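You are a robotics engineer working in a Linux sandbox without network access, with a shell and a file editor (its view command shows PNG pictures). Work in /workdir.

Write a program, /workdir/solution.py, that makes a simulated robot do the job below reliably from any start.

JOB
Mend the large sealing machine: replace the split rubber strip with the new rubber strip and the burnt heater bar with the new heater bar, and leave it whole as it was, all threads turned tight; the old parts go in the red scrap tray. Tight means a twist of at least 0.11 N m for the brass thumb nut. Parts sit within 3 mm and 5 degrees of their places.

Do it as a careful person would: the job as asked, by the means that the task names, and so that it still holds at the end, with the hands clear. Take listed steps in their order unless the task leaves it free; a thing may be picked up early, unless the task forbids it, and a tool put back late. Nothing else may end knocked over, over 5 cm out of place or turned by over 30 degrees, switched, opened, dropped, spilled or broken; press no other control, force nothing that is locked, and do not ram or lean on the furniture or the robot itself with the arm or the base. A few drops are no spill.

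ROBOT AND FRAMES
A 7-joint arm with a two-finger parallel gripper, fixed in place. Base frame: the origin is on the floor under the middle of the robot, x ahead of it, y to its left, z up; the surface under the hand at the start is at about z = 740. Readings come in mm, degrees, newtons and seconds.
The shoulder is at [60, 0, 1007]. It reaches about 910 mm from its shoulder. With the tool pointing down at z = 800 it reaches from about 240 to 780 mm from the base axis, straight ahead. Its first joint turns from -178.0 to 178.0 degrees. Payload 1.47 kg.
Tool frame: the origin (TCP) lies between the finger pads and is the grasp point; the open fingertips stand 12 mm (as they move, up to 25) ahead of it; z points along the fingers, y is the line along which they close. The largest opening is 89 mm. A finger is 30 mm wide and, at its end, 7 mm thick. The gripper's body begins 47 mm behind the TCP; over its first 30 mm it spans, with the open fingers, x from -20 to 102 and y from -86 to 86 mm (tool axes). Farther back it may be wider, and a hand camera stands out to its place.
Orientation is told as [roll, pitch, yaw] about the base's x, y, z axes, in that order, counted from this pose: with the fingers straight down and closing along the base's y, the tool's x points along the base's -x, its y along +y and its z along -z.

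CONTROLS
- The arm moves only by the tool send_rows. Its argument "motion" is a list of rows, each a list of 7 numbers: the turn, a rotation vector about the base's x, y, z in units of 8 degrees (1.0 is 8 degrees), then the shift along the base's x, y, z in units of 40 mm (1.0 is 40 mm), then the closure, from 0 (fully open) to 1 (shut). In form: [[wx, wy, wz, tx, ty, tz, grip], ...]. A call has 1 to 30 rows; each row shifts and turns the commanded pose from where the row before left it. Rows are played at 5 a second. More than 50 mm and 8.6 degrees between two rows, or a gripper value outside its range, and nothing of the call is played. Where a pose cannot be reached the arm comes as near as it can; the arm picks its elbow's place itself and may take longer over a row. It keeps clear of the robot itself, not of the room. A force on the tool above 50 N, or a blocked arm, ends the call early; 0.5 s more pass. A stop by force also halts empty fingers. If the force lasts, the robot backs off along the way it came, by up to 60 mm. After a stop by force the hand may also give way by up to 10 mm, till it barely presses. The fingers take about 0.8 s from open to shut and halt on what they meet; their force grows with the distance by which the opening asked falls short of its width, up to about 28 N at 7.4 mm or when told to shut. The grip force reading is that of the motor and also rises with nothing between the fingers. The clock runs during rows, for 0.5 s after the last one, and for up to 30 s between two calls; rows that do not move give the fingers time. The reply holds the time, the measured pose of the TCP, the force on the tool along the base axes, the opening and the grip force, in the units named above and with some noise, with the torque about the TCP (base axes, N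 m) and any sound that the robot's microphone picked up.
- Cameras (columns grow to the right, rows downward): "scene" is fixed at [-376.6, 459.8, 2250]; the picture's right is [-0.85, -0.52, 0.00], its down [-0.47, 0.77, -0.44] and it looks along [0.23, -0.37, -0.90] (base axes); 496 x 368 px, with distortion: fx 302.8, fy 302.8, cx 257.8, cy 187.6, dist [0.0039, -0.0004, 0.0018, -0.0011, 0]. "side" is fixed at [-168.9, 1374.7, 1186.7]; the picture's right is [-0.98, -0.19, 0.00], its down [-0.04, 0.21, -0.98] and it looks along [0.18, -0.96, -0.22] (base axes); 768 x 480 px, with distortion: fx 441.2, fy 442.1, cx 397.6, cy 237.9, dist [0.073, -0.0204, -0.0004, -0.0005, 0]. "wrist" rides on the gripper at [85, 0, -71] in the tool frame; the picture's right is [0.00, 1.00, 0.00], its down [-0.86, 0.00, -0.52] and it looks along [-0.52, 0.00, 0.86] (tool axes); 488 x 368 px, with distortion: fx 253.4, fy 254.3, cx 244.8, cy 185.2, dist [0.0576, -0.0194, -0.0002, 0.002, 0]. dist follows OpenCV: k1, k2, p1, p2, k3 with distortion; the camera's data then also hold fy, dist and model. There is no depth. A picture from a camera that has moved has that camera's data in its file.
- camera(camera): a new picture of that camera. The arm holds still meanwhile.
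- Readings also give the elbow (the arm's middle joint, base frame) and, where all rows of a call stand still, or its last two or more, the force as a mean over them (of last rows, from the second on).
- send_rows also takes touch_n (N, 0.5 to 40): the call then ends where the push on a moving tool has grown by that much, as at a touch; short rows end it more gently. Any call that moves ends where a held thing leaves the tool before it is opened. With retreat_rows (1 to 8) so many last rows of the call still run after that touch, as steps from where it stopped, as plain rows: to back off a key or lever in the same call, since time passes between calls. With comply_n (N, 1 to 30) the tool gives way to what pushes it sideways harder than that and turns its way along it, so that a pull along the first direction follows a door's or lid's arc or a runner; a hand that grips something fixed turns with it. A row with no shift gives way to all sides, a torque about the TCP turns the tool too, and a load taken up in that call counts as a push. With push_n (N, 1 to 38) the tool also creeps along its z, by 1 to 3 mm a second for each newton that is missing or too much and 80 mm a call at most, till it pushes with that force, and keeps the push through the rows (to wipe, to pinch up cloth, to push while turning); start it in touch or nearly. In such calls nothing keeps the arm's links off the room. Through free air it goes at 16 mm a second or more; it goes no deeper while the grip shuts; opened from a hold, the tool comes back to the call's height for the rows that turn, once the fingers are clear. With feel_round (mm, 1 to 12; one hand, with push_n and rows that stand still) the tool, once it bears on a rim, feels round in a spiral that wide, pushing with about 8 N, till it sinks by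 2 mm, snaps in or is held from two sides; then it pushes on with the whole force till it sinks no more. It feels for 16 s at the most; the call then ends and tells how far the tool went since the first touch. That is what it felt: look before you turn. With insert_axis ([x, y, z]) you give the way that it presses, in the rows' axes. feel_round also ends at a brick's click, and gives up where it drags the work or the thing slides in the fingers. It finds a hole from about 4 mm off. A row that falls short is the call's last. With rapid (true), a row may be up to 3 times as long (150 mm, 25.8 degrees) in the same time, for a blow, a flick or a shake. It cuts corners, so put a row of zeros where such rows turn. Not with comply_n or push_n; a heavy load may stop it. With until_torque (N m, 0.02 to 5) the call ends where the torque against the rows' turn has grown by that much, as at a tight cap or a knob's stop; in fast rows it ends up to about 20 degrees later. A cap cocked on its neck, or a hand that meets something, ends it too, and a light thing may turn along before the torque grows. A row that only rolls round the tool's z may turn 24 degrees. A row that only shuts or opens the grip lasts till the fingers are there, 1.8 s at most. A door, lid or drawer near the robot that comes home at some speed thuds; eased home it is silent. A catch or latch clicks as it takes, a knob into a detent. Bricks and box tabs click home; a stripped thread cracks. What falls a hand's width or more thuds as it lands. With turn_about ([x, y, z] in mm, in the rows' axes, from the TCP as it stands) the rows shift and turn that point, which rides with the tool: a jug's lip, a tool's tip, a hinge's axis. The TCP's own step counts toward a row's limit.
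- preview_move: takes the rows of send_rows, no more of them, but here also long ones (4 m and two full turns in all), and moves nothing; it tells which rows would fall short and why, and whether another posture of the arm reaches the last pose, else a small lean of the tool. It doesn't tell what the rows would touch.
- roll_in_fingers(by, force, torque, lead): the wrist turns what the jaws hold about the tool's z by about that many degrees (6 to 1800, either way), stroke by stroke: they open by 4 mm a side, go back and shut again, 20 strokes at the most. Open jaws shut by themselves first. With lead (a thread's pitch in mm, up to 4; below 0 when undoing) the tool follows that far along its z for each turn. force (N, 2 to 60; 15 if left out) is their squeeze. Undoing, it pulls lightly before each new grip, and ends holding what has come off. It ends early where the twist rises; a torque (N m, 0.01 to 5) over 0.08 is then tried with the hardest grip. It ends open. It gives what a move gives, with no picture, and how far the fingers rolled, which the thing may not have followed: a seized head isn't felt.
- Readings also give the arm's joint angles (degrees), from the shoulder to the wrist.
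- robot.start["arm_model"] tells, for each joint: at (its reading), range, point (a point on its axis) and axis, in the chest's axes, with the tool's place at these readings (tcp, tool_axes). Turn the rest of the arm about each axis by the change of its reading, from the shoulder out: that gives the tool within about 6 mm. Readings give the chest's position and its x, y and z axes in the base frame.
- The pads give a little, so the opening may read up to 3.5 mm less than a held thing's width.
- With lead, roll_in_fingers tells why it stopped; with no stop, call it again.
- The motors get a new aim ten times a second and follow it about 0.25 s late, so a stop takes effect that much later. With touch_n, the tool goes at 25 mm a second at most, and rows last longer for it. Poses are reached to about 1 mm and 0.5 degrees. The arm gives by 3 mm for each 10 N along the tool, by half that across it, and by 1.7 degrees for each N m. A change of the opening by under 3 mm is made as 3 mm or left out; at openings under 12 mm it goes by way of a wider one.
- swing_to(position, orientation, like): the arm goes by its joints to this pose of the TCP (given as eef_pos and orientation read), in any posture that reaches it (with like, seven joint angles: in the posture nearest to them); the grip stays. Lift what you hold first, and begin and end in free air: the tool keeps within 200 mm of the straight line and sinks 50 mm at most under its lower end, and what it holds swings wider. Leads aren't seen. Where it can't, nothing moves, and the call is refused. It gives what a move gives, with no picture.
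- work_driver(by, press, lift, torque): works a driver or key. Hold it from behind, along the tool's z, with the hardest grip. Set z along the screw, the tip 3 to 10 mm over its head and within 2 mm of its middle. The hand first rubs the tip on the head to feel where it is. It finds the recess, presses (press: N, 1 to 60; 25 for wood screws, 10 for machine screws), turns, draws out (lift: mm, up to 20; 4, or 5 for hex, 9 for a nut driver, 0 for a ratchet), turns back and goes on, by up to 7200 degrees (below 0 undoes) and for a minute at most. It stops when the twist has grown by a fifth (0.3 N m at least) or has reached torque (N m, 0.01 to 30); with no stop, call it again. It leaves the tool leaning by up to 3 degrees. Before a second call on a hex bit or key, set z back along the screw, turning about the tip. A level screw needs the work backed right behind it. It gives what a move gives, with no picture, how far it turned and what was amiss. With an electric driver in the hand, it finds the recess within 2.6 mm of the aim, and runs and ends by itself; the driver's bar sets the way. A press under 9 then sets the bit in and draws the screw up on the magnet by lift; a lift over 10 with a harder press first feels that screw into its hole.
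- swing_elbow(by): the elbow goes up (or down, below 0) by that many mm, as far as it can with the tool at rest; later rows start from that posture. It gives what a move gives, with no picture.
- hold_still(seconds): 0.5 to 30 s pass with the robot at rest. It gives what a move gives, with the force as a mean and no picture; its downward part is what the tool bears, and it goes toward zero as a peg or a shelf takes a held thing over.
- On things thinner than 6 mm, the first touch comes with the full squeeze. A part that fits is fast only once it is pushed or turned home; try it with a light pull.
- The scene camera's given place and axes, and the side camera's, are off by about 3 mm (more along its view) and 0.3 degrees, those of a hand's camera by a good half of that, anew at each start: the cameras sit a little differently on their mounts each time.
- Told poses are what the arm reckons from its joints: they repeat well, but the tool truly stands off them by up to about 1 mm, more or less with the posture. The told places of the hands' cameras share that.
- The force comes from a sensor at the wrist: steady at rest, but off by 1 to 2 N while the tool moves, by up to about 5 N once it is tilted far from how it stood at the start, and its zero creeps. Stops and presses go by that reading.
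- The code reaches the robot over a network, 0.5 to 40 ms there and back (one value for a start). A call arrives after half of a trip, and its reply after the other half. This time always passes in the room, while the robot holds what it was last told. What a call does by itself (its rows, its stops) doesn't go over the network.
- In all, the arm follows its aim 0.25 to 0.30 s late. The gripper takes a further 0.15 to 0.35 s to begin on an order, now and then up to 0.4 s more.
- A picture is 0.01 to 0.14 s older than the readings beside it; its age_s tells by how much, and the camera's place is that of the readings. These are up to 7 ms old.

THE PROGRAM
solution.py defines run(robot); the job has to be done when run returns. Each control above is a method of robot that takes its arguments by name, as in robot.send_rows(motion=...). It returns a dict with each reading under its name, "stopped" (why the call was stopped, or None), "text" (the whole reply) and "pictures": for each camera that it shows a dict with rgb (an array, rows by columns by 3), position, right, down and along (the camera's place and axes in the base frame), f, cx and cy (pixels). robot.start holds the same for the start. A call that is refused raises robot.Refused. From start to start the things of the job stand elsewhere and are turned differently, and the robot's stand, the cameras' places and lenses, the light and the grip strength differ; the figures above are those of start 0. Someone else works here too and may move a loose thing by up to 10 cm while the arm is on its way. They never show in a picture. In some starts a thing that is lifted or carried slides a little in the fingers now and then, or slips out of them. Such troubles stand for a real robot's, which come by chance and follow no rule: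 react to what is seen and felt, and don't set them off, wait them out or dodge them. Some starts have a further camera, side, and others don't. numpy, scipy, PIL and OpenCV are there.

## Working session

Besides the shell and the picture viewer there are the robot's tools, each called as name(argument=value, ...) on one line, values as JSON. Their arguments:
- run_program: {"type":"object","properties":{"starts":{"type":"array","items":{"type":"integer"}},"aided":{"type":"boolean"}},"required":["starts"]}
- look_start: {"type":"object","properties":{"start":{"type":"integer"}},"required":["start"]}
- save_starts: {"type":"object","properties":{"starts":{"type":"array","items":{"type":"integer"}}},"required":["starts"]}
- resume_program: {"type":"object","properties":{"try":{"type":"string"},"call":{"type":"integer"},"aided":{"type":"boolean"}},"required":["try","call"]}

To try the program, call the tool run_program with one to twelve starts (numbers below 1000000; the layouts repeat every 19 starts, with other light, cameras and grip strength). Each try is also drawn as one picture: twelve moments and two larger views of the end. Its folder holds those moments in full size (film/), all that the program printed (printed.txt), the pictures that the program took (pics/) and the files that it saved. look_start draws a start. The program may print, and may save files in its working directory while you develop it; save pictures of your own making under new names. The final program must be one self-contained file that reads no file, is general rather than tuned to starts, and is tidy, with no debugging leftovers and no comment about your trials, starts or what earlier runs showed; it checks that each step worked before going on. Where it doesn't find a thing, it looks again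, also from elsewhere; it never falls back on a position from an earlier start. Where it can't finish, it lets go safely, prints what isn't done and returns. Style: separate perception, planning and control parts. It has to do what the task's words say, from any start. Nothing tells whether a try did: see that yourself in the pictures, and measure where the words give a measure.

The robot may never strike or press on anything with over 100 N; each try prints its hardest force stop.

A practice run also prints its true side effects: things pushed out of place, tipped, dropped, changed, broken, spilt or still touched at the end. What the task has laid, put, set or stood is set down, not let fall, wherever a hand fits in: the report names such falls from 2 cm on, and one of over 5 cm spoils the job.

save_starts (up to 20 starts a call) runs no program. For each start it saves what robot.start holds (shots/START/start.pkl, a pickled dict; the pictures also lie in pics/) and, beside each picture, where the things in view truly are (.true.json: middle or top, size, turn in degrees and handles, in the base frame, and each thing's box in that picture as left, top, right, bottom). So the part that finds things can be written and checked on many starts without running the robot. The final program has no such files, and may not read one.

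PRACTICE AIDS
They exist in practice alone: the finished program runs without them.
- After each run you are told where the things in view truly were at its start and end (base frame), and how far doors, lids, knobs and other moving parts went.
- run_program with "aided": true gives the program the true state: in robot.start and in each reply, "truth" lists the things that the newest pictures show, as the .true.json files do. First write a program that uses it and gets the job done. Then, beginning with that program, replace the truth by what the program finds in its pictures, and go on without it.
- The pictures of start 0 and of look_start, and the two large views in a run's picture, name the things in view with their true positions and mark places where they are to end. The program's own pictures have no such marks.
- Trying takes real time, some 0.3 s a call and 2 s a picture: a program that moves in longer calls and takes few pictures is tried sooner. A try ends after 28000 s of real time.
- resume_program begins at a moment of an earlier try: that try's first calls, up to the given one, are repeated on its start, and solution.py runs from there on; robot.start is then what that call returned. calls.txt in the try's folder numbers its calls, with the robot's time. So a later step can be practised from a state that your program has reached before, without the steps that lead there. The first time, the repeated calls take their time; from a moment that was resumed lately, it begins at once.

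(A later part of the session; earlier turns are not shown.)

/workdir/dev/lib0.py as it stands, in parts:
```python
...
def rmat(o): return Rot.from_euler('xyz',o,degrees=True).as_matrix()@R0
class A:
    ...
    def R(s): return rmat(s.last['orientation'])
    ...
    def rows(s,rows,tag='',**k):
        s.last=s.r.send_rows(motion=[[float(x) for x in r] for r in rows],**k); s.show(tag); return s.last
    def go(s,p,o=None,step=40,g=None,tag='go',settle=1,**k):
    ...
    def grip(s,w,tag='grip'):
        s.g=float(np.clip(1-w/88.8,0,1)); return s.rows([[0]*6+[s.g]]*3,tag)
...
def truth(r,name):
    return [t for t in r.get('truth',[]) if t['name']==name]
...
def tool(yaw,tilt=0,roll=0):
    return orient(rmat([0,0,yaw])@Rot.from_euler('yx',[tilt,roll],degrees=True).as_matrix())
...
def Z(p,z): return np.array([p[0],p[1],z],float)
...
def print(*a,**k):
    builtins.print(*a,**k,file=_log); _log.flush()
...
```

```bash
cd /workdir; ls; ls dev runs; cat dev/lib0.py; cat dev/tr.py; cat dev/tile.py dev/crop.py
```

```text
dev
pics
runs
shots
solution.py
start0
dev:
__pycache__
a.png
b.png
crop.py
lib0.py
m_scene.png
m_side.png
m_wrist.png
mont.py
tile.py
tr.py

runs:
002_start2
003_start2
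004_start2
004_start6
005_start6
006_start6
007_start6
008_start6
009_start6
009_start9
010_start6
011_start6
012_start6
013_start2
import numpy as np, pickle
from scipy.spatial.transform import Rotation as Rot
R0=np.diag([-1.,1,-1])
def rmat(o): return Rot.from_euler('xyz',o,degrees=True).as_matrix()@R0
class A:
    def __init__(s,robot):
        s.r=robot; s.last=robot.start; s.g=1-robot.start['width']/88.8 if robot.start['width']<88 else 0; s.n=0
    @property
    def p(s): return np.array(s.last['eef_pos'],float)
    @property
    def R(s): return rmat(s.last['orientation'])
    def show(s,tag=''):
        l=s.last
        print(tag,'t',l['clock'],'p',l['eef_pos'],'o',l['orientation'],'F',l['wrist_force'],'T',l['ft_torque'],'w',l['width'],'gf',l['grip_force'],'q',l['joint angles'],'stop',l['stopped'],{k:v for k,v in l.items() if k not in('clock','eef_pos','orientation','wrist_force','ft_torque','width','grip_force','joint angles','stopped','text','pictures','elbow','chest position','chest axes','truth','arm_model')})
    def rows(s,rows,tag='',**k):
        s.last=s.r.send_rows(motion=[[float(x) for x in r] for r in rows],**k); s.show(tag); return s.last
    def go(s,p,o=None,step=40,g=None,tag='go',settle=1,**k):
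        if g is not None: s.g=g
        R=s.R if o is None else rmat(o)
        d=np.array(p,float)-s.p
        w=Rot.from_matrix(R@s.R.T).as_rotvec(degrees=True)
        n=max(1,int(np.ceil(max(np.linalg.norm(d)/step,np.linalg.norm(w)/8))))
        rows=[list(w/8/n)+list(d/40/n)+[s.g]]*n+[[0]*6+[s.g]]*settle
        for i in range(0,len(rows),30): 
            s.rows(rows[i:i+30],tag,**k)
            if s.last['stopped']: break
        return s.last
    def grip(s,w,tag='grip'):
        s.g=float(np.clip(1-w/88.8,0,1)); return s.rows([[0]*6+[s.g]]*3,tag)
    def pic(s,name,cam='wrist'):
        r=s.r.camera(camera=cam)
        pickle.dump(r,open(f'{name}.pkl','wb'))
        return r
def truth(r,name):
    return [t for t in r.get('truth',[]) if t['name']==name]
def orient(R):
    return list(Rot.from_matrix(R@R0).as_euler('xyz',degrees=True))
def tool(yaw,tilt=0,roll=0):
    return orient(rmat([0,0,yaw])@Rot.from_euler('yx',[tilt,roll],degrees=True).as_matrix())
def _show(s,tag=''):
    l=s.last
    ex={k:v for k,v in l.items() if k not in('clock','eef_pos','orientation','wrist_force','ft_torque','width','grip_force','joint angles','stopped','text','pictures','elbow','chest position','chest axes','truth','arm_model',"joints allow a turn about the tool's z of")}
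    print(tag,l['clock'],'p',l['eef_pos'],'o',l['orientation'],'F',l['wrist_force'],'T',l['ft_torque'],'w',l['width'],'gf',l['grip_force'],'q',[round(x) for x in l['joint angles']],l['stopped'] or '',ex or '')
A.show=_show
def _swing(s,p,yaw):
    az=np.degrees(np.arctan2(p[1],p[0]-60)); q7=(az-yaw)%360-180
    s.last=s.r.swing_to(position=[float(x) for x in p],orientation=[0,0,float(yaw)],like=[float(az),0,0,100,0,80,float(q7)]); s.show('swing')
A.swing=_swing
def frame(T):
    n=[np.array(t['centre']) for t in truth(T,'brass thumb nut')]
    n.sort(key=lambda p:p[1]); u=n[0]-n[1]; u[2]=0; u/=np.linalg.norm(u)
    yaw=np.degrees(np.arctan2(u[1],u[0])); v=np.array([-u[1],u[0],0]); c=(n[0]+n[1])/2; c[2]=0
    return c,u,v,yaw
def Z(p,z): return np.array([p[0],p[1],z],float)
def _touch(s,dz,n=3,step=2,tag='touch',**k):
    m=int(np.ceil(abs(dz)/step))
    return s.rows([[0,0,0,0,0,dz/m/40,s.g]]*m,tag,touch_n=n,**k)
A.touch=_touch
def _still(s,tag='still'):
    s.last=s.r.hold_still(seconds=0.6); s.show(tag)
A.still=_still
import builtins
_log=open('log.txt','w')
def print(*a,**k):
    builtins.print(*a,**k,file=_log); _log.flush()
def _show(s,tag=''):
    l=s.last
    ex={k:v for k,v in l.items() if k not in('clock','eef_pos','orientation','wrist_force','ft_torque','width','grip_force','joint angles','stopped','text','pictures','elbow','chest position','chest axes','truth','arm_model',"joints allow a turn about the tool's z of",'mean force') and not k.startswith('stopped')}
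    f=lambda v:' '.join('%g'%x for x in v)
    tr=''
    for nm in getattr(s,'watch',[]):
        for t in truth(l,nm):
            tr+=' | '+(f"{f(t['centre'])} y{t['yaw']:g} t{t['tilt']} {f(t['foot_top_z'])}" if 'yaw' in t else f"lid {t['now']}")
    print(tag,l['clock'],'p',f(l['eef_pos']),'o',f(l['orientation']),'F',f(l.get('mean force',l['wrist_force'])),'T',f(l['ft_torque']),'w',l['width'],l['grip_force'],(l['stopped'] or '')[:40],ex or '',tr)
A.show=_show
def _fine(s,p,o,n=3,tag='fine'):
    for i in range(n):
        s.go(p,o,step=20,tag=tag,settle=1)
A.fine=_fine
import json,pickle,numpy as np
for i in range(19):
    T={}
    for c in ['scene','wrist','side']:
        for t in json.load(open(f'shots/{i}/pics/000_{c}.true.json'))['things']:
            k=(t['name'],tuple(t.get('centre',t.get('top',[0]))))
            T[k]=t
    d=pickle.load(open(f'shots/{i}/start.pkl','rb'))
    print('---',i,d['eef_pos'],d['joint angles'],d['chest position'][2], d['pictures']['wrist']['f'])
    s=''
    for k,t in sorted(T.items()):
        n=t['name']
        if n in('scrap','foam ring','split rubber strip'):continue
        if 'size' not in t: print(t); continue
        s+=f" {n.split()[0]}-{n.split()[-1]}({k[1][0]:.0f},{k[1][1]:.0f},{k[1][2]:.0f}|{t['yaw']:.0f})"
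    print(s)
import sys,cv2,numpy as np
# usage: tile.py out cols scale rot files...
out,cols,sc,rot=sys.argv[1],int(sys.argv[2]),float(sys.argv[3]),int(sys.argv[4])
ims=[]
for f in sys.argv[5:]:
    im=cv2.imread(f)
    if rot: im=cv2.rotate(im,cv2.ROTATE_180)
    im=cv2.resize(im,None,fx=sc,fy=sc,interpolation=cv2.INTER_CUBIC)
    if ims: im=cv2.resize(im,ims[0].shape[1::-1])
    cv2.putText(im,f.split('/')[-1][:-4],(5,15),0,0.5,(0,255,0),1)
    ims.append(im)
while len(ims)%cols: ims.append(np.zeros_like(ims[0]))
cv2.imwrite(out,np.vstack([np.hstack(ims[i:i+cols]) for i in range(0,len(ims),cols)]))
import sys,cv2,numpy as np
# crop.py out cols scale x0 y0 x1 y1 gamma files
out,cols,sc=sys.argv[1],int(sys.argv[2]),float(sys.argv[3]); x0,y0,x1,y1=map(int,sys.argv[4:8]); g=float(sys.argv[8])
ims=[]
for f in sys.argv[9:]:
    im=cv2.imread(f)[y0:y1,x0:x1]
    im=(255*(im/255.)**g).astype(np.uint8)
    im=cv2.resize(im,None,fx=sc,fy=sc,interpolation=cv2.INTER_CUBIC)
    cv2.putText(im,f.split('/')[-1][:-4],(5,15),0,0.5,(0,255,0),1)
    ims.append(im)
while len(ims)%cols: ims.append(np.zeros_like(ims[0]))
cv2.imwrite(out,np.vstack([np.hstack(ims[i:i+cols]) for i in range(0,len(ims),cols)]))
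```

```bash
cd /workdir; python dev/tr.py | head -60; cat shots/0/pics/000_scene.true.json | head -c 3000
```

```text
--- 0 [372.2, 7.5, 1093.5] [70.3, -50.9, -40.7, 122.9, -30.8, 98.7, -143.2] 1006.9 253.4
 brass-nut(440,388,773|-89) brass-nut(443,144,773|-89) burnt-bar(441,266,767|-89) large-sealer(469,267,758|-89) new-bar(657,240,746|-92) new-strip(721,182,747|-84) red-tray(605,-4,751|-88)
--- 1 [474.5, 56.6, 1055.6] [89.2, -35.5, -62.1, 113.1, -30.9, 86.0, -145.3] 1007.1 253.4
{'name': 'large sealer lid', 'centre': [614.0, 243.0, 752.0], 'moves': 'turns', 'axis': [0.16, 0.99, 0.0], 'pivot': [563.0, 251.0, 774.0], 'now': 180.0, 'shut_open': [0.0, 180.0], 'box': [118, 264, 224, 299]}
 brass-nut(464,144,773|-99) brass-nut(504,385,773|-99) burnt-bar(484,264,767|-99) large-sealer(512,260,758|-99) new-bar(708,288,746|-94) new-strip(758,258,747|-90) red-tray(606,-38,751|-95)
--- 2 [364.5, 143.1, 1014.0] [63.5, -33.1, -30.9, 134.7, -16.9, 75.1, -138.7] 1006.9 253.4
{'name': 'large sealer lid', 'centre': [436.0, 222.0, 752.0], 'moves': 'turns', 'axis': [0.07, 1.0, 0.0], 'pivot': [385.0, 225.0, 774.0], 'now': 180.0, 'shut_open': [0.0, 180.0], 'box': [151, 250, 251, 312]}
{'name': 'white card box lid flap', 'centre': [413.0, 419.0, 741.0], 'handles': [[413.0, 412.0, 741.0]], 'moves': 'turns', 'axis': [-1.0, 0.0, 0.0], 'pivot': [413.0, 434.0, 741.0], 'now': 0.0, 'shut_open': [90.0, 0.0], 'box': [135, 314, 192, 328]}
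{'name': 'white card box right lid wing', 'centre': [322.0, 498.0, 741.0], 'handles': [[314.0, 490.0, 741.0]], 'moves': 'turns', 'axis': [0.0, 1.0, 0.0], 'pivot': [336.0, 500.0, 741.0], 'now': 0.0, 'shut_open': [90.0, 0.0], 'box': [152, 330, 197, 362]}
 brass-nut(296,109,773|-94) brass-nut(314,353,773|-94) burnt-bar(305,231,767|-94) large-sealer(333,229,758|-94) leaflet-leaflet(749,158,873|-87) new-bar(593,154,746|-89) new-strip(534,214,745|-84) red-tray(443,-98,751|-80)
--- 3 [224.0, 411.4, 1021.4] [66.4, -6.8, 1.9, 115.4, 0.2, 71.3, -111.9] 1007.0 253.4
{'name': 'white card box right lid wing', 'centre': [472.0, 598.0, 741.0], 'handles': [[464.0, 590.0, 741.0]], 'moves': 'turns', 'axis': [0.0, 1.0, 0.0], 'pivot': [486.0, 600.0, 741.0], 'now': 0.0, 'shut_open': [90.0, 0.0], 'box': [123, 331, 171, 362]}
 brass-nut(441,209,773|-96) brass-nut(468,452,773|-96) burnt-bar(454,330,767|-96) large-sealer(482,327,758|-96) new-bar(574,105,746|175) new-strip(764,300,745|-107)
--- 4 [415.4, 175.8, 1024.3] [72.7, -21.4, -39.9, 123.4, -14.2, 73.8, -141.2] 1007.1 253.4
{'name': 'large sealer lid', 'centre': [536.0, 282.0, 752.0], 'moves': 'turns', 'axis': [0.05, 1.0, 0.0], 'pivot': [485.0, 284.0, 774.0], 'now': 180.0, 'shut_open': [0.0, 180.0], 'box': [94, 256, 201, 302]}
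{'name': 'white card box lid flap', 'centre': [513.0, 469.0, 741.0], 'handles': [[513.0, 462.0, 741.0]], 'moves': 'turns', 'axis': [-1.0, 0.0, 0.0], 'pivot': [513.0, 484.0, 741.0], 'now': 0.0, 'shut_open': [90.0, 0.0], 'box': [76, 298, 111, 314]}
 brass-nut(399,166,773|-93) brass-nut(410,410,773|-93) burnt-bar(405,288,767|-93) large-sealer(433,287,758|-93) new-bar(650,238,746|-84) new-strip(696,205,747|-88) red-tray(536,-91,751|-80)
--- 5 [378.8, 17.8, 1060.3] [77.7, -56.1, -45.3, 127.1, -36.4, 97.5, -137.1] 1007.1 253.4
{'name': 'large sealer lid', 'centre': [553.0, 290.0, 752.0], 'moves': 'turns', 'axis': [0.19, 0.98, 0.0], 'pivot': [503.0, 299.0, 774.0], 'now': 180.0, 'shut_open': [0.0, 180.0], 'box': [113, 265, 225, 310]}
 brass-nut(401,195,773|-101) brass-nut(448,435,773|-101) burnt-bar(424,315,767|-101) large-sealer(452,309,758|-101) new-bar(648,287,746|-93) new-strip(694,305,747|-89) red-tray(547,-11,751|-95)
--- 6 [459.9, -50.7, 1060.8] [-93.6, -45.8, 59.7, 113.9, 38.2, 92.8, 138.5] 1006.9 253.4
{'name': 'large sealer lid', 'centre': [525.0, 239.0, 752.0], 'moves': 'turns', 'axis': [0.14, 0.99, 0.0], 'pivot': [474.0, 246.0, 774.0], 'now': 180.0, 'shut_open': [0.0, 180.0], 'box': [191, 269, 286, 322]}
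 brass-nut(378,137,773|-98) brass-nut(412,379,773|-98) burnt-bar(395,258,767|-98) large-sealer(423,254,758|-98) new-bar(606,170,746|-89) new-strip(666,177,747|-94) red-tray(514,-85,751|-100)
--- 7 [211.5, 329.0, 1008.3] [66.0, -22.3, -0.6, 132.1, -0.3, 70.1, -114.2] 1006.8 253.4
 brass-nut(438,148,773|-96) brass-nut(461,391,773|-96) burnt-bar(450,269,767|-96) large-sealer(478,267,758|-96) new-bar(689,298,746|-102) new-strip(750,258,747|-91)
--- 8 [437.4, 44.5, 1062.3] [83.0, -42.3, -53.7, 118.4, -33.1, 89.9, -142.0] 1007.1 253.4
 brass-nut(434,245,774|-90) brass-nut(434,489,776|-90) burnt-bar(434,368,769|-90) large-sealer(462,368,759|-90) new-bar(515,88,746|8) new-strip(699,285,747|-92) red-tray(548,-24,751|-90)
--- 9 [375.1, -112.4, 1080.0] [-92.5, -50.1, 45.4, 122.2, 33.4, 96.4, 125.0] 1007.1 253.4
 brass-nut(498,40,773|-93) brass-nut(510,284,773|-93) burnt-bar(504,162,767|-93) large-sealer(532,161,758|-93) new-bar(714,176,746|-90) new-strip(766,184,747|-96) red-tray(586,-140,751|-79)
--- 10 [420.1, 311.5, 1081.8] [40.6, -0.4, 0.3, 98.6, 0.0, 81.9, -139.1] 1007.1 253.4
{'name': 'large sealer lid', 'centre': [534.0, 233.0, 752.0], 'moves': 'turns', 'axis': [0.07, 1.0, 0.0], 'pivot': [483.0, 237.0, 774.0], 'now': 180.0, 'shut_open': [0.0, 180.0], 'box': [155, 262, 241, 325]}
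{'name': 'white card box left lid wing', 'centre': [554.0, 548.0, 741.0], 'handles': [[562.0, 540.0, 741.0]], 'moves': 'turns', 'axis': [0.0, -1.0, 0.0], 'pivot': [540.0, 550.0, 741.0], 'now': 0.0, 'shut_open': [90.0, 0.0], 'box': [131, 347, 163, 379]}
{'name': 'white card box lid', 'centre': [463.0, 550.0, 741.0], 'moves': 'turns', 'axis': [-1.0, 0.0, 0.0], 'pivot': [463.0, 617.0, 741.0], 'now': 0.0, 'shut_open': [90.0, 0.0], 'box': [140, 344, 241, 379]}
{'name': 'white card box lid flap', 'centre': [463.0, 469.0, 741.0], 'handles': [[463.0, 462.0, 741.0]], 'moves': 'turns', 'axis': [-1.0, 0.0, 0.0], 'pivot': [463.0, 484.0, 741.0], 'now': 0.0, 'shut_open': [90.0, 0.0], 'box': [168, 337, 239, 344]}
{'name': 'white card box right lid wing', 'centre': [372.0, 548.0, 741.0], 'handles': [[364.0, 540.0, 741.0]], 'moves': 'turns', 'axis': [0.0, 1.0, 0.0], 'pivot': [386.0, 550.0, 741.0], 'now': 0.0, 'shut_open': [90.0, 0.0], 'box': [226, 346, 254, 377]}
 brass-nut(394,122,773|-94) brass-nut(412,365,773|-94) burnt-bar(403,243,767|-94) large-sealer(431,241,758|-94) new-bar(608,210,746|-93) new-strip(648,215,747|-90)
--- 11 [353.0, 113.4, 1055.6] [66.5, -40.2, -32.2, 130.8, -20.2, 85.1, -137.4] 1006.8 253.4
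{'name': 'large sealer lid', 'centre': [535.0, 350.0, 753.0], 'moves': 'turns', 'axis': [0.08, 1.0, 0.0], 'pivot': [484.0, 354.0, 775.0], 'now': 180.0, 'shut_open': [0.0, 180.0], 'box': [97, 255, 200, 314]}
 brass-nut(394,239,774|-95) brass-nut(414,483,775|-95) burnt-bar(404,361,768|-95) large-sealer(432,359,759|-95) new-bar(515,132,746|173) new-strip(665,286,747|-113) red-tray(564,6,751|-103)
--- 12 [496.1, 11.7, 1035.1] [88.8, -36.0, -68.3, 112.6, -33.3, 83.6, -150.7] 1007.0 253.4
{'name': 'large sealer lid', 'centre': [500.0, 281.0, 752.0], 'moves': 'turns', 'axis': [0.07, 1.0, 0.0], 'pivot': [449.0, 284.0, 774.0], 'now': 180.0, 'shut_open': [0.0, 180.0], 'box': [97, 250, 202, 288]}
 brass-nut(361,168,773|-94) brass-nut(377,411,773|-94) burnt-bar(369,290,767|-94) large-sealer(397,288,758|-94) leaflet-leaflet(853,178,873|-82) new-bar(603,245,746|-95) new-strip(649,279,747|-87) red-tray(500,-32,751|-91)
--- 13 [458.4, -65.9, 991.9] [-97.8, -52.7, 65.0, 123.1, 46.2, 87.2, 131.7] 1007.0 253.4
{'name': 'large sealer lid', 'centre': [500.0, 256.0, 752.0], 'moves': 'turns', 'axis': [-0.04, 1.0, 0.0], 'pivot': [448.0, 254.0, 774.0], 'now': 180.0, 'shut_open': [0.0, 180.0], 'box': [189, 246, 268, 314]}
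 brass-nut(364,373,773|-88) brass-nut(373,129,773|-88) burnt-bar(368,251,767|-88) large-sealer(396,252,758|-88) new-bar(604,238,746|-90) new-strip(654,297,747|-91) red-tray(484,-22,751|-98)
--- 14 [398.7, 235.1, 1046.3] [46.3, -13.2, -10.3, 117.6, -2.5, 75.5, -143.1] 1007.0 253.4
{'name': 'large sealer lid', 'centre': [391.0, 399.0, 752.0], 'moves': 'turns', 'axis': [-0.6, 0.8, 0.0], 'pivot': [350.0, 369.0, 774.0], 'now': 180.0, 'shut_open': [0.0, 180.0], 'box': [206, 245, 292, 326]}
 brass-nut(213,418,773|-53) brass-nut(359,223,773|-53) burnt-bar(286,321,767|-53) large-sealer(309,337,758|-53) new-bar(445,481,746|-46) new-strip(452,553,745|145) red-tray(607,182,751|-35)
--- 15 [344.4, 157.2, 1040.2] [58.6, -33.4, -22.8, 132.6, -12.7, 78.8, -138.3] 1007.0 253.4
{'name': 'large sealer lid', 'centre': [582.0, 320.0, 752.0], 'moves': 'turns', 'axis': [0.07, 1.0, 0.0], 'pivot': [531.0, 324.0, 774.0], 'now': 180.0, 'shut_open': [0.0, 180.0], 'box': [121, 252, 227, 313]}
 brass-nut(442,208,773|-94) brass-nut(460,452,773|-94) burnt-bar(451,330,767|-94) large-sealer(479,328,758|-94) new-bar(653,265,746|-90) new-strip(748,264,745|95) red-tray(603,-13,751|-111)
--- 16 [460.4, -48.5, 1060.2] [-93.0, -45.6, 59.7, 114.1, 38.1, 92.5, 139.1] 1007.0 253.4
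 brass-nut(447,241,774|-90) brass-nut(448,485,776|-90) burnt-bar(448,364,769|-90) large-sealer(476,363,759|-90) new-bar(691,334,746|-104) new-strip(495,130,745|23) red-tray(569,-24,751|-81)
--- 17 [384.2, -75.9, 1087.6] [-88.8, -51.7, 45.4, 120.7, 34.5, 99.1, 129.6] 1007.0 253.4
 brass-nut(439,84,773|-93) brass-nut(452,328,773|-93) burnt-bar(446,206,767|-93) large-sealer(474,204,758|-93) new-bar(672,250,746|-80) new-strip(736,209,747|-95) red-tray(592,-59,751|-95)
--- 18 [356.2, 259.2, 1089.6] [43.5, -16.3, -1.9, 113.7, -0.5, 82.7, -138.4] 1007.0 253.4
{'name': 'large sealer lid', 'centre': [318.0, 490.0, 752.0], 'moves': 'turns', 'axis': [-0.6, 0.8, 0.0], 'pivot': [277.0, 459.0, 774.0], 'now': 180.0, 'shut_open': [0.0, 180.0], 'box': [160, 266, 263, 325]}
 brass-nut(140,508,773|-53) brass-nut(287,313,773|-53) burnt-bar(214,410,767|-53) large-sealer(236,427,758|-53) new-bar(416,508,746|-45) new-strip(422,589,745|-45) red-tray(566,238,751|-48)
{"time_s": 0.0, "things": [{"name": "large vacuum sealer", "centre": [469.0, 267.0, 758.0], "size": [305.0, 100.0, 36.0], "yaw": -89.0, "tilt": 0, "foot_top_z": [740.0, 776.0], "box": [114, 181, 166, 237]}, {"name": "new heater bar", "centre": [657.0, 240.0, 746.0], "size": [266.0, 14.0, 13.0], "yaw": -92.0, "tilt": 0, "foot_top_z": [740.0, 753.0], "box": [100, 170, 136, 209]}, {"name": "brass thumb nut", "centre": [440.0, 388.0, 773.0], "size": [21.0, 21.0, 19.0], "yaw": -89.0, "tilt": 0, "foot_top_z": [764.0, 783.0]}, {"name": "brass thumb nut", "centre": [443.0, 144.0, 773.0], "size": [21.0, 21.0, 19.0], "yaw": -89.0, "tilt": 0, "foot_top_z": [764.0, 783.0]}, {"name": "foam ring", "centre": [483.0, 267.0, 768.0], "size": [220.0, 30.0, 12.0], "yaw": -89.0, "tilt": 0, "foot_top_z": [762.0, 774.0], "box": [122, 188, 153, 224]}, {"name":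 "foam ring", "centre": [559.0, 268.0, 768.0], "size": [220.0, 30.0, 12.0], "yaw": -89.0, "tilt": 0, "foot_top_z": [762.0, 774.0], "box": [111, 182, 142, 217]}, {"name": "new rubber strip", "centre": [721.0, 182.0, 747.0], "size": [210.0, 11.0, 14.0], "yaw": -84.0, "tilt": 0, "foot_top_z": [740.0, 754.0], "box": [104, 159, 129, 191]}, {"name": "split rubber strip", "centre": [601.0, 268.0, 767.0], "size": [210.0, 11.0, 14.0], "yaw": -89.0, "tilt": 0, "foot_top_z": [760.0, 774.0], "box": [106, 179, 135, 212]}, {"name": "burnt heater bar", "centre": [441.0, 266.0, 767.0], "size": [266.0, 14.0, 13.0], "yaw": -89.0, "tilt": 0, "foot_top_z": [761.0, 774.0], "box": [127, 190, 162, 232]}, {"name": "scrap", "top": [605.0, -4.0, 744.0], "size": [104.0, 304.0], "yaw": -88.0}, {"name": "red scrap tray", "centre": [605.0, -4.0, 751.0], "size": [110.0, 310.0, 22.0], "yaw": -88.0, "tilt": 0, "foot_top_z": [740.0, 762.0], "box": [127, 141, 182, 178]}]}
```

View /workdir/start0/pics/000_scene.png

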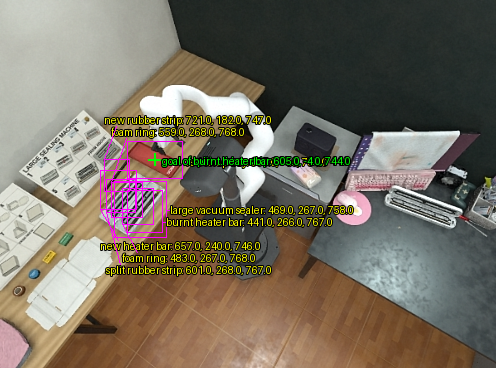

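```bash
cd /workdir; ls runs/*/ | head -150 | tr '\n' ' '; echo; for d in runs/*; do echo $d $(ls $d/pics | wc -l); done; cat solution.py
```

```text
runs/002_start2/: pics  runs/003_start2/: calls.txt film film.png l1.pkl l2.pkl l3.pkl l4.pkl l5.pkl m0.pkl m1.pkl m10.pkl m2.pkl m3.pkl m4.pkl m5.pkl m6.pkl m7.pkl m8.pkl m9.pkl pics printed.txt solution.py  runs/004_start2/: calls.txt film film.png new hbara.pkl new hbarb.pkl new rripa.pkl new rripb.pkl o0.pkl pics printed.txt solution.py splitripa.pkl splitripb.pkl  runs/004_start6/: calls.txt film film.png new hbara.pkl new hbarb.pkl new rripa.pkl new rripb.pkl o0.pkl pics printed.txt solution.py splitripa.pkl splitripb.pkl  runs/005_start6/: calls.txt film film.png log.txt pics printed.txt s0.pkl s1.pkl s2.pkl side.pkl solution.py  runs/006_start6/: calls.txt film film.png log.txt pics printed.txt s1.pkl s2.pkl s3.pkl solution.py  runs/007_start6/: b.pkl calls.txt film film.png log.txt n0.pkl n1.pkl n2.pkl n3.pkl pics printed.txt solution.py stud.pkl  runs/008_start6/: calls.txt film film.png log.txt pics printed.txt solution.py  runs/009_start6/: D.npy calls.txt film film.png log.txt pics printed.txt solution.py  runs/009_start9/: D.npy calls.txt film film.png log.txt pics printed.txt solution.py  runs/010_start6/: calls.txt film film.png log.txt pics printed.txt solution.py  runs/011_start6/: calls.txt film film.png log.txt printed.txt solution.py  runs/012_start6/: calls.txt film film.png log.txt printed.txt solution.py 
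runs/002_start2 6
runs/003_start2 38
runs/004_start2 20
runs/004_start6 20
runs/005_start6 14
runs/006_start6 14
runs/007_start6 36
runs/008_start6 2
runs/009_start6 6
runs/009_start9 6
runs/010_start6 2
runs/011_start6 0
runs/012_start6 0
runs/013_start2 14
import sys; sys.path.insert(0,'/workdir/dev')
import numpy as np, os, time
from lib0 import *
def run(robot):
    a=A(robot); a.watch=['new rubber strip']
    a.swing([500,220,900],-84)
    def st():
        robot.camera(camera='wrist'); a.still('up')
        t=truth(a.last,'new rubber strip')[0]; y=(t['yaw']+180)%180-180
        u=np.array([np.cos(np.radians(y)),np.sin(np.radians(y)),0]); v=np.array([-u[1],u[0],0])
        return np.array(t['centre']),u,v,y
    c,u,v,y=st()
    # single finger
    a.go(Z(c+v*6,810),[0,0,y],g=1-34/88.8,settle=3,tag='up'); a.go(Z(c+v*6,766.2),tag='low')
    a.rows([[0,0,0,*(v*4/40),a.g]],'near')
    for i in range(7):
        a.rows([[0,0,0,*((v*0.7+[0,0,0.8 if i<6 else 0.3])/40),a.g]]*3,'arc')
    a.go(Z(a.p,810),tag='done')
    c,u,v,y=st()
    # grip, roll, drag
    for rep in range(2):
        a.go(Z(c,800),[0,0,y],g=1-30/88.8,settle=3,tag='up'); a.go(Z(c,770),tag='low'); a.grip(0); a.go(a.p+[0,0,12],tag='lift')
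        rv=np.cross([0,0,1],v)
        a.rows([[*(rv*7/8),0,0,0,1]]*5,'roll',turn_about=[0,0,-25.])
        a.touch(-16,n=2,step=1)
        w=a.last['width']; a.g=1-(w+5)/88.8
        a.rows([[0,0,0,0,0,1.5/40,a.g]]*1+[[0]*6+[a.g]]*2,'open')
        for i in range(6):
            a.rows([[0,0,0,*((v*1+[0,0,0.2])/40),a.g]]*3,'drag')
        a.go(a.p+[0,0,30],[0,0,y],g=1-30/88.8,tag='done')
        c,u,v,y=st()ls: cannot access 'runs/011_start6/pics': No such file or directory
ls: cannot access 'runs/012_start6/pics': No such file or directory
```

```bash
cd /workdir; ls runs/003_start2/pics/*.png | tr '\n' ' '; python dev/tile.py dev/a.png 4 0.9 1 $(ls runs/003_start2/pics/*wrist.png | head -16)
```

```text
runs/003_start2/pics/000_scene.png runs/003_start2/pics/000_side.png runs/003_start2/pics/000_wrist.png runs/003_start2/pics/002_wrist.png runs/003_start2/pics/004_wrist.png runs/003_start2/pics/007_wrist.png runs/003_start2/pics/009_wrist.png runs/003_start2/pics/011_wrist.png runs/003_start2/pics/015_wrist.png runs/003_start2/pics/017_wrist.png runs/003_start2/pics/019_wrist.png runs/003_start2/pics/022_wrist.png runs/003_start2/pics/024_wrist.png runs/003_start2/pics/026_wrist.png runs/003_start2/pics/028_wrist.png runs/003_start2/pics/031_wrist.png runs/003_start2/pics/033_wrist.png runs/003_start2/pics/035_wrist.png runs/003_start2/pics/037_wrist.png 
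```

View /workdir/dev/a.png

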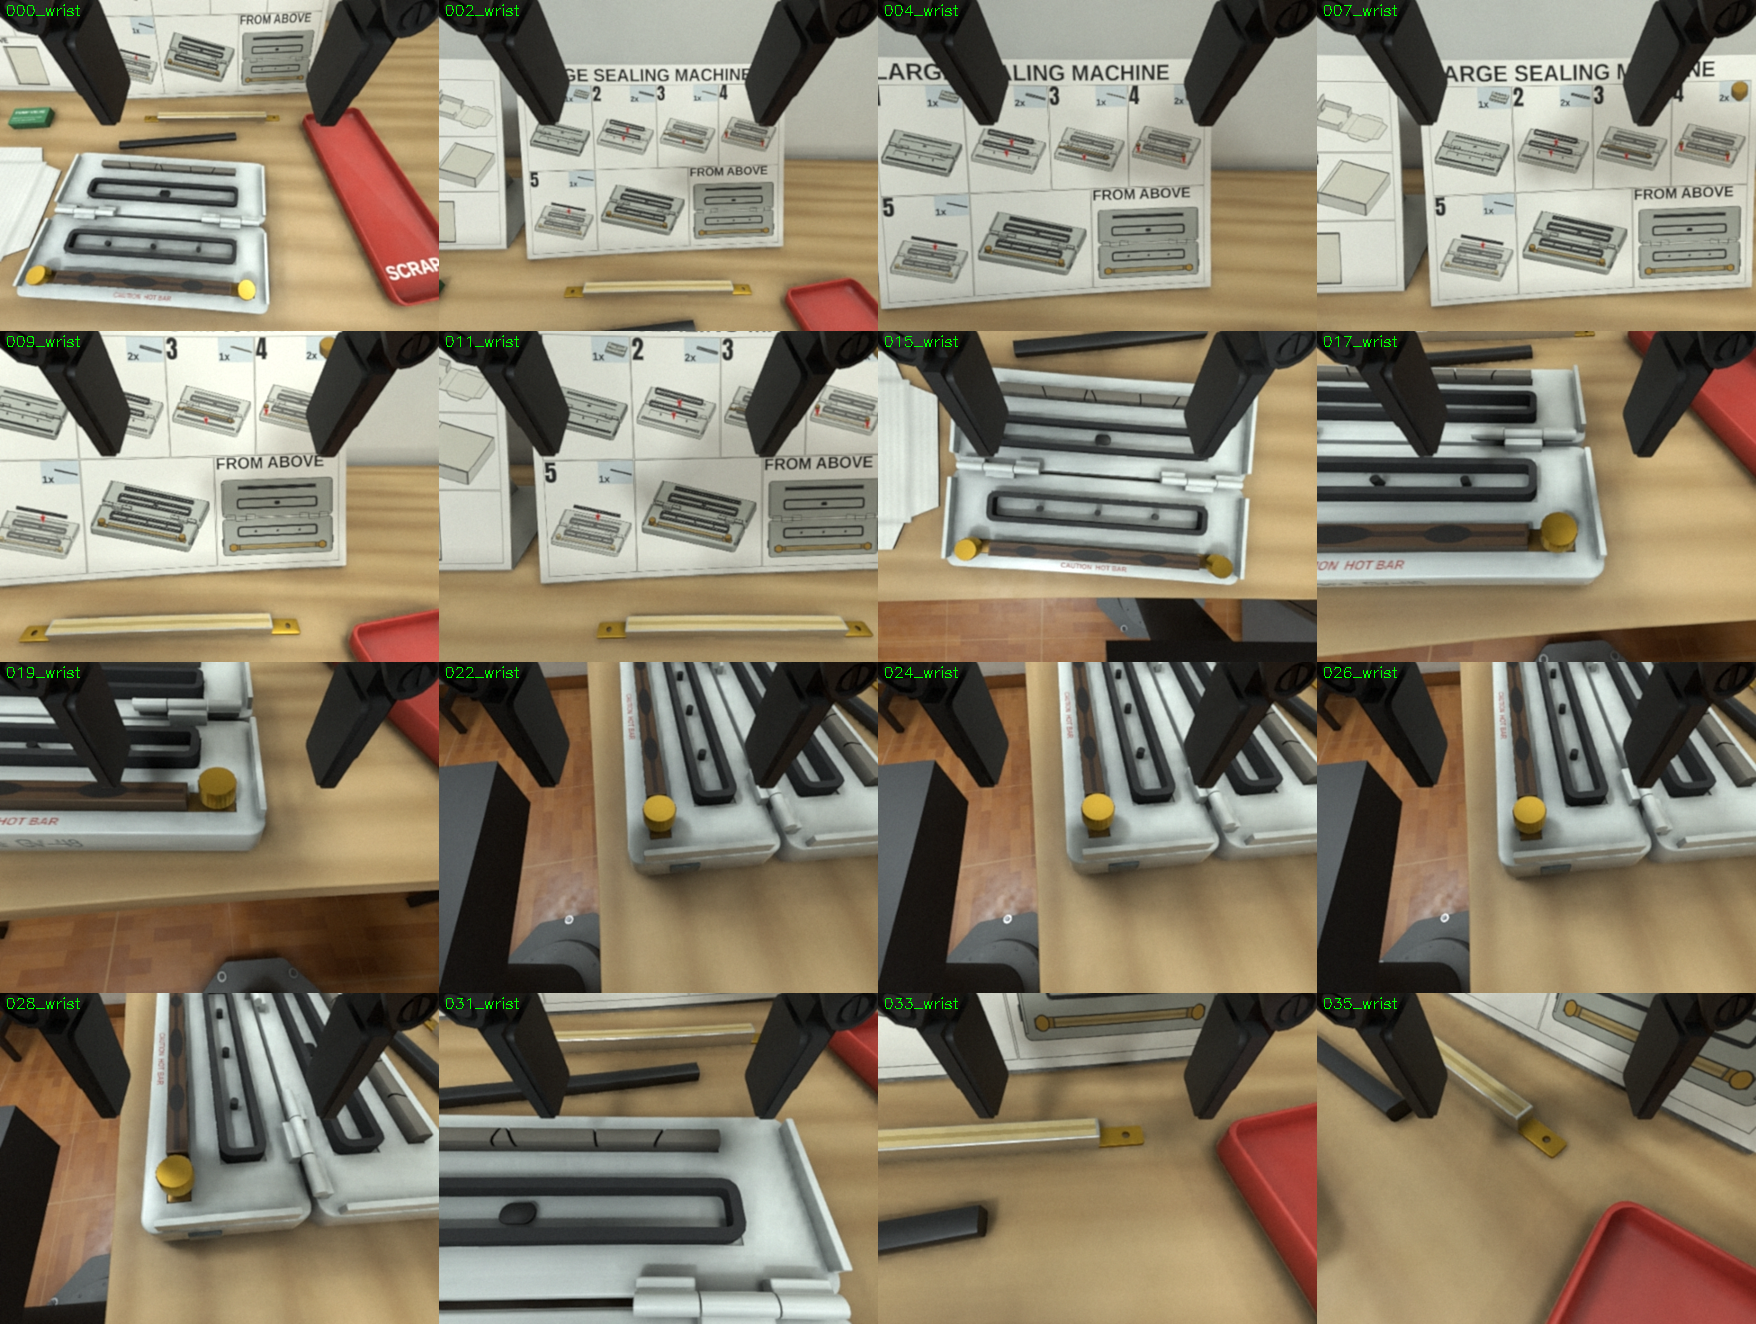

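```bash
cd /workdir; cat > solution.py <<'E'
import sys; sys.path.insert(0,'/workdir/dev')
import numpy as np, os, time
from lib0 import *
def run(robot):
    a=A(robot); a.watch=['new rubber strip']
    a.swing([440,-50,950],-260)
    robot.camera(camera='wrist'); a.still('up')
    T=truth(a.last,'red scrap tray')[0]; tc=np.array(T['centre']); ty=T['yaw']-180
    lu=np.array([np.cos(np.radians(T['yaw']+90)),np.sin(np.radians(T['yaw']+90)),0])
    spot=tc+lu*70
    a.grip(20)
    for roll in (60,66):
        o=tool(ty,0,roll); R=rmat(o)
        a.go(Z(spot,800)-R[:,2]*25,o,tag='lean')
        a.touch(-56,n=2,step=2); print('tip',a.p+a.R[:,2]*25)
        robot.camera(camera='wrist'); robot.camera(camera='side')
        a.go(a.p+[0,0,40],tag='up')
    a.go(Z(spot,880),[0,0,ty])
    a.swing([500,220,900],-84)
    robot.camera(camera='wrist'); a.still('up')
    t=truth(a.last,'new rubber strip')[0]; y=(t['yaw']+180)%180-180; c=np.array(t['centre'])
    a.go(Z(c,800),[0,0,y],g=1-30/88.8,settle=3,tag='up'); a.go(Z(c,768),tag='low'); a.grip(0); a.go(a.p+[0,0,60],tag='lift')
    a.go(Z((spot+c)/2,830),[0,0,(ty+y)/2]); a.go(Z(spot,830),[0,0,ty])
    o=tool(ty,0,62); R=rmat(o)
    a.go(Z(spot,780)-R[:,2]*22,o,tag='lean')
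    a.touch(-20,n=1.5,step=1); print('tip',a.p+a.R[:,2]*25)
    robot.camera(camera='wrist'); robot.camera(camera='side')
    a.grip(19); robot.camera(camera='wrist'); a.still()
    for i in range(3):
        a.rows([[0,0,0,*(-lu*2/40),a.g]]*3,'back'); robot.camera(camera='wrist'); a.still()
    a.go(a.p+[0,0,50]); a.go(Z(spot,830),[0,0,ty]); robot.camera(camera='wrist'); a.still()
E
```

```text
(no output)
```

run_program(starts=[2], aided=true)

```text
start 2: the program ran to its end; ended at 61 s after 44 calls; force stops 0; side effects: none; picture: runs/014_start2/film.png
truly, at the start (base frame, mm): large vacuum sealer middle [333.0, 229.0, 758.0], turned -94.0 degrees; new heater bar middle [593.0, 154.0, 746.0], turned -89.0 degrees; brass thumb nut middle [314.0, 353.0, 773.0], turned -94.0 degrees; brass thumb nut middle [296.0, 109.0, 773.0], turned -94.0 degrees; foam ring middle [347.0, 228.0, 768.0], turned -94.0 degrees; foam ring middle [423.0, 223.0, 768.0], turned -94.0 degrees; new rubber strip middle [534.0, 214.0, 745.0], turned -84.0 degrees; split rubber strip middle [464.0, 220.0, 767.0], turned -94.0 degrees; burnt heater bar middle [305.0, 231.0, 767.0], turned -94.0 degrees; scrap top [443.0, -98.0, 744.0], turned -80.0 degrees; large sealer lid middle [436.0, 222.0, 752.0], turned to 180.0 degrees (shut 0.0, open 180.0); red scrap tray middle [443.0, -98.0, 751.0], turned -80.0 degrees; white card box lid flap middle [413.0, 419.0, 741.0], turned to 0.0 degrees (shut 90.0, open 0.0); leaflet middle [749.0, 158.0, 873.0], turned -87.0 degrees; white card box right lid wing middle [322.0, 498.0, 741.0], turned to 0.0 degrees (shut 90.0, open 0.0)
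truly, at the end (base frame, mm): large vacuum sealer middle [333.0, 229.0, 758.0], turned -94.0 degrees; new heater bar middle [593.0, 154.0, 746.0], turned -89.0 degrees; brass thumb nut middle [314.0, 353.0, 773.0], turned -94.0 degrees; brass thumb nut middle [296.0, 109.0, 773.0], turned -94.0 degrees; foam ring middle [347.0, 228.0, 768.0], turned -94.0 degrees; foam ring middle [423.0, 223.0, 768.0], turned -94.0 degrees; new rubber strip middle [508.0, -87.0, 769.0], turned 99.0 degrees; split rubber strip middle [464.0, 220.0, 767.0], turned -94.0 degrees; burnt heater bar middle [305.0, 231.0, 767.0], turned -94.0 degrees; scrap top [444.0, -99.0, 744.0], turned -80.0 degrees; red scrap tray middle [444.0, -99.0, 751.0], turned -80.0 degrees; large sealer lid middle [436.0, 222.0, 752.0], turned to 180.0 degrees (shut 0.0, open 180.0); leaflet middle [749.0, 158.0, 873.0], turned -87.0 degrees
truly, parts that move: large sealer lid turns from 0 (shut) to 180 (open) degrees: 180 at the start, 180 to 180 on the way, 180 at the end; white card box lid flap turns from 90 (shut) to 0 (open) degrees: 0 at the start, 0 to 0 on the way, 0 at the end; white card box right lid wing turns from 90 (shut) to 0 (open) degrees: 0 at the start, 0 to 0 on the way, 0 at the end; white card box left lid wing turns from 90 (shut) to 0 (open) degrees: 0 at the start, 0 to 0 on the way, 0 at the end; white card box lid turns from 90 (shut) to 0 (open) degrees: 0 at the start, 0 to 0 on the way, 0 at the end
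```

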